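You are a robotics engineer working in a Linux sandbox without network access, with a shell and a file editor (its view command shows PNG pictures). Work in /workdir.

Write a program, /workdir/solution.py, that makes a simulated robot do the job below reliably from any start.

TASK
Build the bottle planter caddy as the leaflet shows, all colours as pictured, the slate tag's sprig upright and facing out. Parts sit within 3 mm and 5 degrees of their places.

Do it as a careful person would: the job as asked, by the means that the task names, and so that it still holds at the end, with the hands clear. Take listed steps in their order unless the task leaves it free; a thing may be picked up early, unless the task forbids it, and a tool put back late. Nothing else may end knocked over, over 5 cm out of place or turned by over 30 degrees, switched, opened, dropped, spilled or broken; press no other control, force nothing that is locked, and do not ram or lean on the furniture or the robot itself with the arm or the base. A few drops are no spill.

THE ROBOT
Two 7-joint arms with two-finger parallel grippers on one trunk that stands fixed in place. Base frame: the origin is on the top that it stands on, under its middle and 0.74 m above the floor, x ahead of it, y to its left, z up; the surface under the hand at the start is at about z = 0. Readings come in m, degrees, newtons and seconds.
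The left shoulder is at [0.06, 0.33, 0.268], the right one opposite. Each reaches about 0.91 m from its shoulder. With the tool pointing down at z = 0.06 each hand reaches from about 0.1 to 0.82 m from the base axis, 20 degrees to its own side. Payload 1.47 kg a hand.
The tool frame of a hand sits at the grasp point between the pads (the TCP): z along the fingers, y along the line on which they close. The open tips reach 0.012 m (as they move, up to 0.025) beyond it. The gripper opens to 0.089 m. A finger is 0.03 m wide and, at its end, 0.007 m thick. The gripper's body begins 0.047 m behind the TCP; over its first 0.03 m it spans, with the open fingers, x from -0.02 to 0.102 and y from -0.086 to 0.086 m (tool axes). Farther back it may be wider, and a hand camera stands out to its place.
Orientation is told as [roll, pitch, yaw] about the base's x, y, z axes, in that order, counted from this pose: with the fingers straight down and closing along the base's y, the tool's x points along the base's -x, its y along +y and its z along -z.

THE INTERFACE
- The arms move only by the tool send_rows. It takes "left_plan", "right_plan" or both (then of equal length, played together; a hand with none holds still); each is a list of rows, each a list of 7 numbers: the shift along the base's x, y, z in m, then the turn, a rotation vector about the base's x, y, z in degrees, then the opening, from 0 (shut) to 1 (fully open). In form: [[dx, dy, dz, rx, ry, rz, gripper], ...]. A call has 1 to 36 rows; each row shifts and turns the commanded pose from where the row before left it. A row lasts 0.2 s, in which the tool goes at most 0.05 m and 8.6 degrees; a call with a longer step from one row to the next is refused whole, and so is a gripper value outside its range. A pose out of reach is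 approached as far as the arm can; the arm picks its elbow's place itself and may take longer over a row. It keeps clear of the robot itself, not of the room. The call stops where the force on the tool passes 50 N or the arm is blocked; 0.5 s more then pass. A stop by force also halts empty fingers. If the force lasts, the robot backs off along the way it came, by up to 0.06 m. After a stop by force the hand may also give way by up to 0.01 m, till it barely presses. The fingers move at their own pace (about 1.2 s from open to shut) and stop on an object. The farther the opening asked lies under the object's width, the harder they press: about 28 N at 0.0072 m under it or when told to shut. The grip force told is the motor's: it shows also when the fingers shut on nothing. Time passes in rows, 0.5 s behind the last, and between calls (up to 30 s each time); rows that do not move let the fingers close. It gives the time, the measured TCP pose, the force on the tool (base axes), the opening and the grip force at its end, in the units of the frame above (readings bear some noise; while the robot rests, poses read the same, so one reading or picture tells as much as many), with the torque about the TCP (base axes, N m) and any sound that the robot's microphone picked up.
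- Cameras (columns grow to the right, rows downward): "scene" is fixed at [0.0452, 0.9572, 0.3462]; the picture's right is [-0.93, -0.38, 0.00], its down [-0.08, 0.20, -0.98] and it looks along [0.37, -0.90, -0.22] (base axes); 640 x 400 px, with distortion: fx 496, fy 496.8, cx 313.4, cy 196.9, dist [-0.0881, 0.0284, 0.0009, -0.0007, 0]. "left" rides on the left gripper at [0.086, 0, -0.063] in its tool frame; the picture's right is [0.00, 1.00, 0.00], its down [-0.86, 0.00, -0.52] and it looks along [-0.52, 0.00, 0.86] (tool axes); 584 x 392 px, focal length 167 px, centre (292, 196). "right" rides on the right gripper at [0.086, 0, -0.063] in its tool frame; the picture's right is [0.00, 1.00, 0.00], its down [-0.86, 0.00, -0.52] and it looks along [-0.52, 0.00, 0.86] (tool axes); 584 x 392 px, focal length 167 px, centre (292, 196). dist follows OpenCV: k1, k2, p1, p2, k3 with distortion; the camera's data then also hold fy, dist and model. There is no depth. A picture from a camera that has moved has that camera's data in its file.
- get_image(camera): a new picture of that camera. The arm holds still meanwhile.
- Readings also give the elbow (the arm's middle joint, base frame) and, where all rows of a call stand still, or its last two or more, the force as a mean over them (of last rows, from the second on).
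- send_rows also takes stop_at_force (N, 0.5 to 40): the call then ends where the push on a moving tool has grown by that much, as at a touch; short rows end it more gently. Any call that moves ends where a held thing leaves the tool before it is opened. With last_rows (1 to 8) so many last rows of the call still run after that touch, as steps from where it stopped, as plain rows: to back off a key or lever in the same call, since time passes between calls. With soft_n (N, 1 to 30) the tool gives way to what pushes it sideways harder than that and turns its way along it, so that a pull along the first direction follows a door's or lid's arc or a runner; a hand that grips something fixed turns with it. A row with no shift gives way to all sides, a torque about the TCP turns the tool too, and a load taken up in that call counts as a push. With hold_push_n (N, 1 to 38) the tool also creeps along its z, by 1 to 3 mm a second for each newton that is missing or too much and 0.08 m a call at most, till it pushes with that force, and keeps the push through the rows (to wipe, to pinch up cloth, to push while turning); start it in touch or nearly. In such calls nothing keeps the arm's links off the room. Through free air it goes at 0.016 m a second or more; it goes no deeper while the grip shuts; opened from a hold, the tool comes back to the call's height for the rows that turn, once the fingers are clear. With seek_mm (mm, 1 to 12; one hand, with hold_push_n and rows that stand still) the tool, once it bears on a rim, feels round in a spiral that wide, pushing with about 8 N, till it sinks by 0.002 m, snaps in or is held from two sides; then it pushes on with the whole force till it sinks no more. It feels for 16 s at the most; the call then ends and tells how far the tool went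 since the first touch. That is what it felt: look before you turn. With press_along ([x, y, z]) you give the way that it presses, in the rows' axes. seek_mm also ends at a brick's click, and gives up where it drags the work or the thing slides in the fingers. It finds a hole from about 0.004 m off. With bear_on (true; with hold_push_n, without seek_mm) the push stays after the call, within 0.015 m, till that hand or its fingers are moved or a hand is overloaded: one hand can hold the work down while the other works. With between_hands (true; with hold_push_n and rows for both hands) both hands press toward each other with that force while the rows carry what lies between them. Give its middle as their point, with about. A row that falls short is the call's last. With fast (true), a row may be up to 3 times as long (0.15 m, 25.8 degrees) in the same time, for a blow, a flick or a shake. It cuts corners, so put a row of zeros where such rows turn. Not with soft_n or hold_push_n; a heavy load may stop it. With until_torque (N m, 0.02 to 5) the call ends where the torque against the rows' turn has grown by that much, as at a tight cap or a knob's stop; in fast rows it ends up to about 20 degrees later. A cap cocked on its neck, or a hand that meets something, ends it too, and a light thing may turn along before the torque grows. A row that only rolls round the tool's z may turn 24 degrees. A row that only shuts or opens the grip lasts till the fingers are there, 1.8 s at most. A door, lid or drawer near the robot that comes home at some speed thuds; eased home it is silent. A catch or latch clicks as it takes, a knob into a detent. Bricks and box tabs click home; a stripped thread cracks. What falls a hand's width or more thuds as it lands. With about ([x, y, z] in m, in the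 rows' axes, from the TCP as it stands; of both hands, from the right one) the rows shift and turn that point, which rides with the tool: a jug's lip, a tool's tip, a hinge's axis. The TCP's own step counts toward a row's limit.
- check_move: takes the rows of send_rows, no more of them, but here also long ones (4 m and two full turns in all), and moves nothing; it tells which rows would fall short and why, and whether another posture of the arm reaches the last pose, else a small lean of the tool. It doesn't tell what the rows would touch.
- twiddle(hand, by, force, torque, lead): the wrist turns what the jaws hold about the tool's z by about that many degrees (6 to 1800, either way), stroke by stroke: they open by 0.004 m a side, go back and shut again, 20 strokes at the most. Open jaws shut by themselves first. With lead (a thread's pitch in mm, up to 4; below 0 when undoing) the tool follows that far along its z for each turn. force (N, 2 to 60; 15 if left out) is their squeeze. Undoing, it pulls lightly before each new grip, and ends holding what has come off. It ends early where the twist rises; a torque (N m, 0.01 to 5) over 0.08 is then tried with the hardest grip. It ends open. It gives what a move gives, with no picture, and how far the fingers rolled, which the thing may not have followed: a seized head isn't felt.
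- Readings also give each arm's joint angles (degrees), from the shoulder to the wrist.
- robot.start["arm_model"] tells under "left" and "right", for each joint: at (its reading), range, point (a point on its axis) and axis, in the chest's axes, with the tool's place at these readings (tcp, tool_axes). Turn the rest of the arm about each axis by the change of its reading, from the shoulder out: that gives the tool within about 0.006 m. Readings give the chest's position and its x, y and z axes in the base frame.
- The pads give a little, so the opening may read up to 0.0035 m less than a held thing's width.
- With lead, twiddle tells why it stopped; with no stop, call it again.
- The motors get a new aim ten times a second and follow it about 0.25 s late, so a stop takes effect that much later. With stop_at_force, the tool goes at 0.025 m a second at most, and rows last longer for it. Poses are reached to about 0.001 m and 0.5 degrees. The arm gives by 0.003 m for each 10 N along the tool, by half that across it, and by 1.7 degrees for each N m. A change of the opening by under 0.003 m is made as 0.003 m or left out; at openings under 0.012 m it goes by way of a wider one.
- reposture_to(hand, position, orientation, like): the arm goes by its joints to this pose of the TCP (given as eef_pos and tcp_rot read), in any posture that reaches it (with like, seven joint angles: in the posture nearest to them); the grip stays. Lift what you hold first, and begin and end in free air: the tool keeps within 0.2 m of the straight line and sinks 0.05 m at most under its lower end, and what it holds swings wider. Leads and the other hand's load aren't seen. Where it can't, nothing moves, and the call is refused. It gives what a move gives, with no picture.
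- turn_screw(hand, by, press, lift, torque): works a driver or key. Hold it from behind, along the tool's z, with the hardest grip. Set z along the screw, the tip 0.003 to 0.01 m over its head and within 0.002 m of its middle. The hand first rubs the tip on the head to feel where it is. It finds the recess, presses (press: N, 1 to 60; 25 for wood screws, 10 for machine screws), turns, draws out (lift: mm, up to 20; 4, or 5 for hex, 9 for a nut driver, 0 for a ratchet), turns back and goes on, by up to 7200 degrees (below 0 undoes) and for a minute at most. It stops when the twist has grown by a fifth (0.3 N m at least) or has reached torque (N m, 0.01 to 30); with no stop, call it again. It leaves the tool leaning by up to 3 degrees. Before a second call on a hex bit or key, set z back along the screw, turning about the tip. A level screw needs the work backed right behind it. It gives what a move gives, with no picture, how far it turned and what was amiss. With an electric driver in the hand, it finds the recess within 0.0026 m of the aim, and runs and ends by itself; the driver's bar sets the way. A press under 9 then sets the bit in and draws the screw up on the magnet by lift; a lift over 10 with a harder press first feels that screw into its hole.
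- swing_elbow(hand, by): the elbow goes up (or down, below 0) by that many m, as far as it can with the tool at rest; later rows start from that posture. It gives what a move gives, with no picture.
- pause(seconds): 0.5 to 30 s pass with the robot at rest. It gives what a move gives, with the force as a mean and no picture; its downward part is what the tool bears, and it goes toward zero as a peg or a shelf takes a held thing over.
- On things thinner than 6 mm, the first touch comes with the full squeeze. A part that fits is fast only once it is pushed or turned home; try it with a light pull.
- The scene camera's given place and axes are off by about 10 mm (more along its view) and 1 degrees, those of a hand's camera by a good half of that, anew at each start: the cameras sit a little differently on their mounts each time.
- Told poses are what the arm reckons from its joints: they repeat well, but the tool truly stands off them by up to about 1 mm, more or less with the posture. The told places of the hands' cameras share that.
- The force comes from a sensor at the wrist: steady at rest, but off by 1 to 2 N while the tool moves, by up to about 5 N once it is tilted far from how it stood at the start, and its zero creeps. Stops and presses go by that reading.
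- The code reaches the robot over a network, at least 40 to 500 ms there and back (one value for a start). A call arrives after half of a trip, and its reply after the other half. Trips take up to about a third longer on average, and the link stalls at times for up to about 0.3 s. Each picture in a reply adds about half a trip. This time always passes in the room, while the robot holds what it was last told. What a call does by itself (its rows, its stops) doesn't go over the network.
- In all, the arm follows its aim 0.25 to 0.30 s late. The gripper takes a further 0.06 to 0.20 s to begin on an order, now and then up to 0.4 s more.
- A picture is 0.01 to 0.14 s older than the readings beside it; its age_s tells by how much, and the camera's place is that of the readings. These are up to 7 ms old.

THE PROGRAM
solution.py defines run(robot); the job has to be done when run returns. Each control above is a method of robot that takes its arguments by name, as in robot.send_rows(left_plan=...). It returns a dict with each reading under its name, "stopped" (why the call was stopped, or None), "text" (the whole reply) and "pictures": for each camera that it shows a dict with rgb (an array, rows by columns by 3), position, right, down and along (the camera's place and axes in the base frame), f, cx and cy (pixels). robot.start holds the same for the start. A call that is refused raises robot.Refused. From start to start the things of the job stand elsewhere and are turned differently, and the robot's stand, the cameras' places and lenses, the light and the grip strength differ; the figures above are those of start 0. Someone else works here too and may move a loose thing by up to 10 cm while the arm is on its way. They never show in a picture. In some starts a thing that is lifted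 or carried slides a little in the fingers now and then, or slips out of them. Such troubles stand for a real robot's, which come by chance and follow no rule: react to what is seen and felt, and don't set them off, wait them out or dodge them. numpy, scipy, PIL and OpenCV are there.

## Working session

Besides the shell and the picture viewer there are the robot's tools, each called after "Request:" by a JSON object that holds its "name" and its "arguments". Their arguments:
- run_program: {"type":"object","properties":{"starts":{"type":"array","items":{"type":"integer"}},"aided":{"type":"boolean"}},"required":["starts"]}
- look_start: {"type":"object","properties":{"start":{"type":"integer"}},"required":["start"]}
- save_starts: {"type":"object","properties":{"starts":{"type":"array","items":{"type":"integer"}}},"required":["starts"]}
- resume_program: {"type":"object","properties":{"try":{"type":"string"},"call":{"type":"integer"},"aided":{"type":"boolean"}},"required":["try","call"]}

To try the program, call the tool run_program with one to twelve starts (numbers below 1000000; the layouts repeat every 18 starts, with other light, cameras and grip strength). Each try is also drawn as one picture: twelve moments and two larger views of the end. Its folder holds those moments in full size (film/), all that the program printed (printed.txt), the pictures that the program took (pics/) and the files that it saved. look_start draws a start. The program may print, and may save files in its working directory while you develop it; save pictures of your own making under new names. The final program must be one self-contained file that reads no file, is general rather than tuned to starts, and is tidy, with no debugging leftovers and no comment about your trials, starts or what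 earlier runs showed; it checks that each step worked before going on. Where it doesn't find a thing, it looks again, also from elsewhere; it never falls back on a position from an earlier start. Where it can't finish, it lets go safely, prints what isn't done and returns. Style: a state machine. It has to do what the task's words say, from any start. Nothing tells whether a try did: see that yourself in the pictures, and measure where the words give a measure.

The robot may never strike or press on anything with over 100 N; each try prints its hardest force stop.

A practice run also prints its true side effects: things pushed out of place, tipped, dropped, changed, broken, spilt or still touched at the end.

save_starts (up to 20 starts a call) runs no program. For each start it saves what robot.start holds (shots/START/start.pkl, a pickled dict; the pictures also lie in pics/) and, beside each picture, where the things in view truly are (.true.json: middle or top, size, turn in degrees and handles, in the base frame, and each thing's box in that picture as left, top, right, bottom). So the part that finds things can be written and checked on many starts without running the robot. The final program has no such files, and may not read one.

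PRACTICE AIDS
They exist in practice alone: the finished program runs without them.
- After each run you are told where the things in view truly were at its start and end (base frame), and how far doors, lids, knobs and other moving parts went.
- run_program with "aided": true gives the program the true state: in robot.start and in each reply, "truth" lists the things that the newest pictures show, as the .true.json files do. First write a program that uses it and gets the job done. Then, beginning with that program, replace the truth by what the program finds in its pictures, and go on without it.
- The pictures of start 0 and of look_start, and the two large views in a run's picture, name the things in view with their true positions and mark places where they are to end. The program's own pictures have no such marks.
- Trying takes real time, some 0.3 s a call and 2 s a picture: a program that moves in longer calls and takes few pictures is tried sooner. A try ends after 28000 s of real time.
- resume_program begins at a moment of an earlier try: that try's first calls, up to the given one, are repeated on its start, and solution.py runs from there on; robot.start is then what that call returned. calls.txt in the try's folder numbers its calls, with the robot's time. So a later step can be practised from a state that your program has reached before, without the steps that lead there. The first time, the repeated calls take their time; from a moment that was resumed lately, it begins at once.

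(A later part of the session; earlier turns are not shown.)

Request:
{"name": "run_program", "arguments": {"starts": [1,7], "aided": true}}

```text
start 1: the program crashed; ended at 649 s after 432 calls; force stops 0; side effects: cd handle is still touched; picture: runs/011_start1/film.png
truly, at the start (base frame, m): caddy base middle [0.294, 0.026, 0.017], turned -91.0 degrees; green bottle cup middle [0.092, 0.148, 0.035], turned 61.0 degrees; green bottle neck middle [0.298, 0.398, 0.04], turned -25.0 degrees; green succulent middle [0.344, -0.184, 0.031], turned 89.0 degrees; amber bottle cup middle [0.187, 0.106, 0.035], turned 171.0 degrees; amber bottle neck middle [0.201, 0.338, 0.04], turned 23.0 degrees; purple succulent middle [0.151, -0.018, 0.031], turned 43.0 degrees; blue bottle cup middle [0.381, 0.212, 0.035], turned -85.0 degrees; blue bottle neck middle [0.5, 0.343, 0.04], turned -155.0 degrees; yellow succulent middle [0.179, -0.139, 0.031], turned -78.0 degrees; end board middle [0.365, -0.3, 0.115], turned 0.0 degrees; end board middle [0.435, -0.3, 0.115], turned 0.0 degrees; handle bar middle [0.412, -0.026, 0.019], turned -93.0 degrees; engraved slate tag middle [0.295, -0.3, 0.037], turned -90.0 degrees; planter leaflet middle [0.614, 0.016, 0.133], turned -93.0 degrees; red lantern pane middle [0.442, -0.408, 0.071], turned -90.0 degrees
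truly, at the end (base frame, m): caddy base middle [0.294, 0.026, 0.017], turned -91.0 degrees; green bottle cup middle [0.303, 0.096, 0.049], turned 100.0 degrees; green bottle neck middle [0.303, 0.096, 0.072], turned -86.0 degrees; green succulent middle [0.303, 0.096, 0.111], turned 108.0 degrees; amber bottle cup middle [0.301, 0.026, 0.049], turned -110.0 degrees; amber bottle neck middle [0.302, 0.024, 0.071], turned -38.0 degrees; purple succulent middle [0.302, 0.026, 0.111], turned 71.0 degrees; blue bottle cup middle [0.3, -0.044, 0.049], turned -116.0 degrees; blue bottle neck middle [0.3, -0.044, 0.072], turned 145.0 degrees; yellow succulent middle [0.3, -0.044, 0.111], turned -60.0 degrees; end board middle [0.297, 0.148, 0.117], turned 89.0 degrees; end board middle [0.291, -0.096, 0.117], turned 89.0 degrees; handle bar middle [0.293, 0.027, 0.241], turned -91.0 degrees; engraved slate tag middle [0.255, 0.027, 0.039], turned -91.0 degrees; handle rest middle [0.412, -0.026, 0.006], turned -93.0 degrees; bottle neck rack middle [0.365, 0.32, 0.017], turned -90.0 degrees
truly, parts that move: door lever turns from 0 (shut) to 40 (open) degrees: -0 at the start, -0 to -0 on the way, -0 at the end
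handle: the base is not to be found
sim 649.1 real 550 views 95
Traceback (most recent call last):
  File "solution.py", line 1514, in run
    job.run()
    ~~~~~~~^^
  File "solution.py", line 1089, in run
    state = state()
  File "solution.py", line 1499, in g
    r = f(self)
  File "solution.py", line 1230, in carry
    return self.seat if self.sight() else self.search if self.base.pose is None else self.carry
                        ~~~~~~~~~~^^
  File "solution.py", line 1439, in sight
    frame, support = fit(BASE.shape, self.base.pose, [view], (3, 3, 0.3, 0.05, 0.05, 1), 4 * MM, self.scene.known(self.base, part))
                     ~~~^^^^^^^^^^^^^^^^^^^^^^^^^^^^^^^^^^^^^^^^^^^^^^^^^^^^^^^^^^^^^^^^^^^^^^^^^^^^^^^^^^^^^^^^^^^^^^^^^^^^^^^^^^^
  File "solution.py", line 609, in fit
    about = shift(*apply(frame, shape.middle[None])[0]) @ turn('z', np.degrees(np.arctan2(frame[1, 0], frame[0, 0])))
                   ~~~~~^^^^^^^^^^^^^^^^^^^^^^^^^^^
  File "solution.py", line 55, in apply
    return points @ np.swapaxes(frame[..., :3, :3], -1, -2) + frame[..., None, :3, 3]
                                ~~~~~^^^^^^^^^^^^^
TypeError: 'NoneType' object is not subscriptable

start 7: the program ran to its end; ended at 520 s after 388 calls; force stops 0; side effects: none; picture: runs/011_start7/film.png
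truly, at the start (base frame, m): caddy base middle [0.31, 0.21, 0.017], turned -90.0 degrees; green bottle cup middle [0.172, 0.197, 0.035], turned 32.0 degrees; green bottle neck middle [0.25, 0.632, 0.04], turned 147.0 degrees; green succulent middle [0.442, 0.001, 0.031], turned -60.0 degrees; amber bottle cup middle [0.366, 0.405, 0.035], turned -75.0 degrees; amber bottle neck middle [0.527, 0.509, 0.04], turned -159.0 degrees; purple succulent middle [0.537, -0.119, 0.031], turned -153.0 degrees; blue bottle cup middle [0.265, 0.443, 0.035], turned -160.0 degrees; blue bottle neck middle [0.181, 0.384, 0.04], turned -4.0 degrees; yellow succulent middle [0.343, 0.005, 0.031], turned 41.0 degrees; end board middle [0.365, -0.1, 0.115], turned 0.0 degrees; end board middle [0.435, -0.1, 0.115], turned 0.0 degrees; handle bar middle [0.445, 0.2, 0.019], turned -87.0 degrees; engraved slate tag middle [0.295, -0.1, 0.037], turned -90.0 degrees; red lantern pane middle [0.442, -0.208, 0.071], turned -90.0 degrees; green lantern pane middle [0.392, -0.208, 0.071], turned -90.0 degrees
truly, at the end (base frame, m): caddy base middle [0.31, 0.21, 0.017], turned -90.0 degrees; green bottle cup middle [0.318, 0.279, 0.049], turned 72.0 degrees; green bottle neck middle [0.318, 0.28, 0.071], turned 76.0 degrees; green succulent middle [0.318, 0.28, 0.111], turned -30.0 degrees; amber bottle cup middle [0.318, 0.209, 0.049], turned -75.0 degrees; amber bottle neck middle [0.319, 0.209, 0.071], turned 151.0 degrees; purple succulent middle [0.319, 0.21, 0.111], turned -142.0 degrees; blue bottle cup middle [0.318, 0.14, 0.049], turned 131.0 degrees; blue bottle neck middle [0.318, 0.139, 0.072], turned -83.0 degrees; yellow succulent middle [0.318, 0.139, 0.111], turned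 52.0 degrees; end board middle [0.435, -0.1, 0.115], turned 0.0 degrees; handle bar middle [0.445, 0.2, 0.019], turned -87.0 degrees; grooved post middle [0.392, -0.62, 0.075], turned -90.0 degrees; bottle neck rack middle [0.313, 0.565, 0.017], turned -88.0 degrees; post rack middle [0.365, -0.62, 0.015], turned -90.0 degrees
slate tag: no way to fetch it and set it down
slate tag: no way to fetch it and set it down
slate tag: no way to fetch it and set it down
slate tag: no way to fetch it and set it down
Not done: slate tag, left end board, right end board, handle.
sim 519.5 real 511 views 77
```

```bash
cd /workdir; ls; ls dev runs; wc -l dev/p*.py dev/debug.py
```

```text
dev
e1.py
e2.py
e3.py
e4.py
explib.py
geo.py
kin.py
lay.py
m1.py
m2.py
m3.py
pics
runs
shots
showlog.py
solution.py
start0
tmp
tools_mont.py
dev:
ba.py
build.py
colstat.py
colstat2.py
colstat3.py
crops.py
debug.py
lay2.py
lib.py
mkcal.py
p1_geometry.py
p2_kit.py
p3_vision.py
p4_scene.py
p5_arm.py
p6_plan.py
p7_job.py
showsurvey.py
survey_exp.py
t1.py
t10.py
t11.py
t2.py
t3.py
t4.py
t5.py
t6.py
t7.py
t8.py
t9.py

runs:
002_start1
003_start1
004_start1
005_start1
006_start1
007_start1
008_start0
008_start14
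008_start4
009_start1
009_start10
009_start11
009_start12
009_start13
009_start2
009_start3
009_start5
009_start6
009_start7
009_start8
009_start9
010_start15
010_start16
010_start17
011_start1
011_start7
  193 dev/p1_geometry.py
  131 dev/p2_kit.py
  442 dev/p3_vision.py
   47 dev/p4_scene.py
  131 dev/p5_arm.py
  104 dev/p6_plan.py
  403 dev/p7_job.py
   64 dev/debug.py
 1515 total
```

```bash
cd /workdir/dev; cat p1_geometry.py p2_kit.py
```

```text
"""Builds the bottle planter caddy with two arms, guided by the hand cameras.

The job is a state machine (class Job).  It surveys the table, then takes the leaflet's steps
in order; each part is planned for, looked at, gripped, carried, seated and checked.
Lengths are in metres and angles in degrees.  A pose is a 4 x 4 matrix in the robot's base frame.
"""
import copy
import functools
import itertools
import re

import cv2
import numpy as np
from scipy import ndimage
from scipy.optimize import least_squares
from scipy.spatial.transform import Rotation, Slerp

MM = 0.001
UP = np.array([0.0, 0.0, 1.0])


# ---------------------------------------------------------------------------------- poses

def pose(rotation=np.eye(3), place=(0, 0, 0)):
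    result = np.eye(4)
    result[:3, :3], result[:3, 3] = rotation, place
    return result


def stack(rotations, places):
    result = np.tile(np.eye(4), (len(places), 1, 1))
    result[:, :3, :3], result[:, :3, 3] = rotations.as_matrix(), places
    return result


def shift(x, y, z):
    return pose(place=(x, y, z))


def turn(axes, degrees):
    return pose(Rotation.from_euler(axes, degrees, degrees=True).as_matrix())


def nudge(step):
    """The pose for a shift and a rotation vector (radians)."""
    return pose(Rotation.from_rotvec(step[3:]).as_matrix(), step[:3])


def difference(start, end):
    """The shift and the rotation vector (radians) from one pose to another, in base axes."""
    return np.r_[end[:3, 3] - start[:3, 3], Rotation.from_matrix(end[:3, :3] @ start[:3, :3].T).as_rotvec()]


def apply(frame, points):
    return points @ np.swapaxes(frame[..., :3, :3], -1, -2) + frame[..., None, :3, 3]


def unit(vectors):
    return vectors / np.maximum(np.linalg.norm(vectors, axis=-1, keepdims=True), 1e-12)


def angle_between(a, b):
    return np.degrees(np.arccos(np.clip(np.sum(unit(a) * unit(b), -1), -1, 1)))


inverse = np.linalg.inv
TOOL_DOWN = turn('y', 180)


# --------------------------------------------------------------------------------- solids

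def line(start, end, pitch=4 * MM):
    """Samples of a straight edge: rows of a point and its tangent."""
    start, end = np.asarray(start, float), np.asarray(end, float)
    count = int(np.clip(np.linalg.norm(end - start) / pitch, 2, 30))
    along = (np.arange(count)[:, None] + 1) / (count + 1)
    return np.c_[start + along * (end - start), np.tile(unit(end - start), (count, 1))]


def circle(x, y, z, radius, count=36):
    angle = np.arange(count) * 2 * np.pi / count
    cos, sin = np.cos(angle), np.sin(angle)
    return np.c_[x + radius * cos, y + radius * sin, z + 0 * cos, -sin, cos, 0 * cos]


def rectangle(x, y, z, length, width):
    corners = [(x + i * length / 2, y + j * width / 2, z) for i, j in ((1, 1), (-1, 1), (-1, -1), (1, -1))]
    return np.vstack([line(corners[i - 1], corners[i]) for i in range(4)])


class Box:
    """A block between two corners, given in millimetres."""

    def __init__(self, corner, opposite):
        self.low, self.high = np.sort([corner, opposite], axis=0) * MM
        self.corners = np.array(list(itertools.product(*zip(self.low, self.high))))

    def distance(self, points):
        beyond = np.maximum(self.low - points, points - self.high)
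        return np.linalg.norm(np.maximum(beyond, 0), axis=-1) + np.minimum(beyond.max(-1), 0)

    def skin(self, pitch):
        steps = [np.linspace(a, b, int((b - a) / pitch) + 2) for a, b in zip(self.low, self.high)]
        points = np.array(list(itertools.product(*steps)))
        return points[self.distance(points) > -1e-6]

    def edges(self):
        return np.vstack([line(a, b) for a, b in itertools.combinations(self.corners, 2) if np.sum(a != b) == 1])

    def limbs(self, eye):
        return np.zeros((0, 6))


class Cone:
    """A cylinder or truncated cone round the z axis, given in millimetres."""

    def __init__(self, bottom, bottom_radius, top, top_radius):
        self.z, self.radius = np.array([bottom, top]) * MM, np.array([bottom_radius, top_radius]) * MM
        self.slope = (top_radius - bottom_radius) / (top - bottom)
        self.corners = np.vstack([circle(0, 0, z, r, 24)[:, :3] for z, r in zip(self.z, self.radius)])

    def radius_at(self, z):
        return self.radius[0] + self.slope * (z - self.z[0])

    def distance(self, points):
        z = points[..., 2]
        side = (np.hypot(points[..., 0], points[..., 1]) - self.radius_at(z)) / np.hypot(1, self.slope)
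        end = np.maximum(self.z[0] - z, z - self.z[1])
        return np.where(np.minimum(side, end) > 0, np.hypot(side, end), np.maximum(side, end))

    def skin(self, pitch):
        levels = np.linspace(*self.z, int(np.ptp(self.z) / pitch) + 2)
        return np.vstack([circle(0, 0, z, self.radius_at(z), 12)[:, :3] for z in levels])

    def limbs(self, eye):
        """The two lines along which the side turns away from the eye."""
        ratio = self.radius_at(eye[2]) / max(np.hypot(eye[0], eye[1]), 1e-6)
        if abs(ratio) > 0.9:
            return np.zeros((0, 6))
        angles = np.arctan2(eye[1], eye[0]) + np.array([-1, 1]) * np.arccos(ratio)
        return np.vstack([line(*[(r * np.cos(a), r * np.sin(a), z) for z, r in zip(self.z, self.radius)])
                          for a in angles])


class Shape:
    """A rigid body: convex solids, and the sharp edges that a camera can see on it."""

    def __init__(self, solids, edges=(np.zeros((0, 6)),), pitch=12 * MM):
        self.solids, self.edges = solids, np.vstack(edges)
        self.corners = np.vstack([solid.corners for solid in solids])
        self.skin = np.vstack([solid.skin(pitch) for solid in solids])
        self.middle = (self.corners.min(0) + self.corners.max(0)) / 2
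        self.size = np.linalg.norm(self.corners - self.middle, axis=1).max()

    def distance(self, points):
        return np.min([solid.distance(points) for solid in self.solids], axis=0)

    def outline(self, eye):
        """The edge samples that the body itself does not hide from the eye."""
        samples = np.vstack([self.edges] + [solid.limbs(eye) for solid in self.solids])
        steps = np.array([2, 4, 7, 11, 16, 22, 30, 40, 52])[:, None, None] * MM
        depth = self.distance(samples[:, :3] + steps * unit(eye - samples[:, :3])).min(0)
        return samples[depth > -0.2 * MM]


# ---------------------------------------------------------------------------- the gripper

FULL_OPENING = 89 * MM
FINGER_HALF_WIDTH = 15 * MM
HAND_BODY = [Box((-24, -53, -47), (30, 53, -77)), Box((-37, -53, -77), (37, 53, -150)),
             Box((75, -16, -62), (113, 16, -99)), Box((37, -16, -95), (100, 16, -135)),
             Box((-42, -42, -150), (42, 42, -230))]
BODY_SKIN = np.vstack([solid.skin(pitch * MM) for solid, pitch in zip(HAND_BODY, (12, 16, 12, 16, 25))])


def tip_reach(width):
    """How far the fingertips stand beyond the TCP at this opening."""
    return np.interp(width, np.array([0, 30, 54, 66, 78, 89]) * MM, np.array([25, 24.5, 22, 20, 16.5, 12]) * MM)


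def fingers(width):
    """The solids of both fingers with their links, in the tool frame."""
    pad, tip = width / 2 / MM, tip_reach(width) / MM
    pieces = ((15, 0, 8, 0, 12), (15, 0, 12, 12, 40), (16, 0, 20, 40, 50), (16, 0, 29, 50, 62), (9, 8, 46, 56, 90))
    return [Box((-half, side * (pad + inner), tip - low), (half, side * (pad + outer), tip - high))
            for side in (1, -1) for half, inner, outer, low, high in pieces]


@functools.lru_cache(maxsize=None)
def hand_skin(width):
    return np.vstack([BODY_SKIN] + [solid.skin(9 * MM) for solid in fingers(width)])


# -------------------------------------------------------------------------------- the kit
# Each part has its origin in the middle of its foot, with z up as it stands in the caddy.

BASE_TOP, BASE_FLOOR = 34 * MM, 14 * MM
POCKETS = [(x * MM, 8 * MM) for x in (-70, 0, 70)]
MORTISES = [(x * MM, 0.0) for x in (-122, 122)]
TAG_SLOT = (0.0, -39 * MM)
RACK_FLOOR = 12 * MM
NECK_ABOVE_CUP, PLANT_ABOVE_NECK, BOARD_SHOULDER = 20 * MM, 48.5 * MM, 185 * MM

# A colour: a path in the plane of log(red / green) and log(blue / green), the path's half width,
# and the range of log brightness against the table.
COLOURS = {
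    'green glass': ([(-0.6, -0.46), (-1.6, -1.38)], 0.18, (-2.6, 0.6)),
    'amber glass': ([(0.75, -0.55), (0.97, -0.98), (1.35, -0.45), (0.9, -0.42)], 0.17, (-2.0, 1.0)),
    'blue glass': ([(-0.2, 0.62), (-0.5, 1.3)], 0.18, (-2.4, 1.0)),
    'green plant': ([(-0.3, -0.5), (-0.6, -1.15)], 0.17, (-5.0, -1.6)),
    'purple plant': ([(0.45, 0.4), (0.9, 0.9)], 0.2, (-5.0, -1.6)),
    'yellow plant': ([(0.33, -0.75), (0.4, -1.35)], 0.16, (-4.2, -0.9)),
    'light wood': ([(0.23, -0.1), (0.35, -0.38)], 0.09, (-1.3, 0.7)),
    'wood': ([(0.26, -0.17), (0.72, -0.78)], 0.1, (-2.9, 0.5)),
    'walnut': ([(0.1, 0.23), (0.33, -0.04), (0.5, -0.2)], 0.075, (-2.6, -0.1)),
    'slate': ([(-0.04, 0.24), (0.1, -0.1)], 0.12, (-4.5, -1.1)),
}


class Hold:
    """Where the pads may take a part: their middle and the part's width there (mm), the tool's yaw
    and roll, the angles by which it may lean about the line on which the pads close, and a cost."""

    def __init__(self, middle, width, yaw=0, roll=0, leans=range(-50, 51, 10), cost=0.0):
        self.frame = shift(*np.multiply(middle, MM)) @ turn('xz', (roll, yaw))
        self.width, self.leans, self.cost = width * MM, leans, cost


class Kind:
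    """What the parts of one kind share.

    rests: the stable poses (a tilt and the level it stands on), before any turn about the vertical.
    twins: the turns that leave the part looking the same.
    depth: how far it sinks into its seat.
    """

    def __init__(self, name, shape, rests, twins, holds, depth=BASE_TOP - BASE_FLOOR):
        self.name, self.shape, self.twins, self.holds, self.depth = name, shape, np.array(twins), holds, depth
        self.rests = [self.resting(turn('xy', tilt), level) for tilt, level in rests]
        self.round = len(twins) > 4

    def resting(self, tilt, level):
        return shift(0, 0, level - apply(tilt, self.shape.corners)[:, 2].min()) @ tilt


def block_shape(boxes, marks=()):
    return Shape(boxes, [box.edges() for box in boxes] + list(marks))


def rim(height):
    return [circle(0, 0, height * MM, 27 * MM), circle(0, 0, height * MM, 24 * MM)]


NO_TURN = [np.eye(4)]
HALF_TURN = [np.eye(4), turn('z', 180)]
ANY_TURN = [turn('z', angle) for angle in range(0, 360, 10)]
STANDING, IN_RACK = ((0, 0), 0), ((0, 0), RACK_FLOOR)

BASE = Kind('base',
            Shape([Box((-140, -52, 0), (140, 52, 34))],
                  [rectangle(0, 0, BASE_TOP, 280 * MM, 104 * MM), rectangle(*TAG_SLOT, BASE_TOP, 61.2 * MM, 5.8 * MM)]
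                  + [circle(*at, BASE_TOP, 27.75 * MM) for at in POCKETS]
                  + [rectangle(*at, BASE_TOP, 12.6 * MM, 44.6 * MM) for at in MORTISES]),
            [STANDING], NO_TURN,
            [Hold((x, 8, 29), 23, yaw, leans=[0]) for x in (-35, 35) for yaw in (-90, 90)])
CUP = Kind('cup',
           Shape([Cone(0, 27, 70, 27)], rim(70) + [circle(0, 0, 0, 27 * MM)]),
           [STANDING, ((0, 90), 0)], ANY_TURN, [Hold((0, 0, 52), 54)])
NECK = Kind('neck',
            Shape([Cone(0, 11, 30, 11), Cone(30, 11, 55, 27), Cone(55, 27, 80, 27)], rim(80) + [circle(0, 0, 0, 11 * MM, 12)]),
            [STANDING, IN_RACK, ((0, 73.8), 0)], ANY_TURN, [Hold((0, 0, 68), 54)], depth=70 * MM - NECK_ABOVE_CUP)
PLANT = Kind('succulent',
             Shape([Cone(0, 19, 36, 20.5), Cone(36, 23, 48, 23), Cone(48, 23, 60, 12)],
                   [circle(0, 0, 0, 19 * MM), circle(0, 0, 46 * MM, 23 * MM)]),
             [STANDING, ((0, 80), 0)], ANY_TURN, [Hold((0, 0, 48), 50)], depth=80 * MM - PLANT_ABOVE_NECK)
TAG = Kind('tag',
           block_shape([Box((-30, -2.5, 0), (30, 2.5, 50))]),
           [IN_RACK, ((90, 0), 0)], NO_TURN,
           [Hold((0, y, 43), 60, 90, leans=range(-35, 1, 5), cost=-y / 20) for y in (0, -4, -8)])
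BOARD = Kind('end board',
             block_shape([Box((-6, -22, 0), (6, 22, 185)), Box((-6, -8, 185), (6, 8, 205))]),
             [IN_RACK, ((0, 90), 0)], HALF_TURN,
             [Hold((0, 0, 160), 12, 90, leans=range(-20, 21, 10)), Hold((0, 0, 165), 44, cost=0.5)])
HANDLE = Kind('handle',
              block_shape([Box((-140, -16, 0), (140, 16, 14))], [rectangle(*at, 14 * MM, 12.8 * MM, 16.8 * MM) for at in MORTISES]),
              [IN_RACK, STANDING], HALF_TURN,
              [Hold((x, 0, 14), 32, leans=[0], cost=abs(x + 35) / 30) for x in (-20, -35, -50)]
              + [Hold((x, 0, 9), 34, roll=roll, leans=[0], cost=2) for x in (-20, -35, -50) for roll in (-12, 12)])


class Part:
    """One part of the kit: where it is (None while unknown) and its seat in the base's frame."""

    def __init__(self, name, kind, colour, seat=None):
        self.name, self.kind, self.colour, self.seat = name, kind, colour, seat
        self.shape = kind.shape
        self.pose = self.last_seen = None
        self.merit, self.tries, self.seated, self.facing_known = 0.0, 0, False, False

    def middle(self):
        return apply(self.pose, self.shape.middle[None])[0]

    def top(self):
        return apply(self.pose, self.shape.corners)[:, 2].max()

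    def lose(self):
        self.last_seen, self.pose, self.seated = self.middle(), None, False


def leaflet_parts():
    """The parts in the leaflet's order.  Colours run from left to right as seen from the tag."""
    glasses, plants = ('green', 'amber', 'blue'), ('green', 'purple', 'yellow')
    neck_level = BASE_FLOOR + NECK_ABOVE_CUP
    rows = ((CUP, glasses, 'glass', BASE_FLOOR), (NECK, glasses, 'glass', neck_level),
            (PLANT, plants, 'plant', neck_level + PLANT_ABOVE_NECK))
    parts = [Part('base', BASE, 'light wood')]
    for kind, hues, stuff, level in rows:
        parts += [Part(f'{hue} {kind.name}', kind, f'{hue} {stuff}', shift(*at, level)) for hue, at in zip(hues, POCKETS)]
    parts.append(Part('slate tag', TAG, 'slate', shift(*TAG_SLOT, BASE_FLOOR)))
    parts += [Part(f'{side} end board', BOARD, 'wood', shift(*at, BASE_FLOOR)) for side, at in zip(('left', 'right'), MORTISES)]
    parts.append(Part('handle', HANDLE, 'walnut', shift(0, 0, BASE_FLOOR + BOARD_SHOULDER)))
    return parts
```

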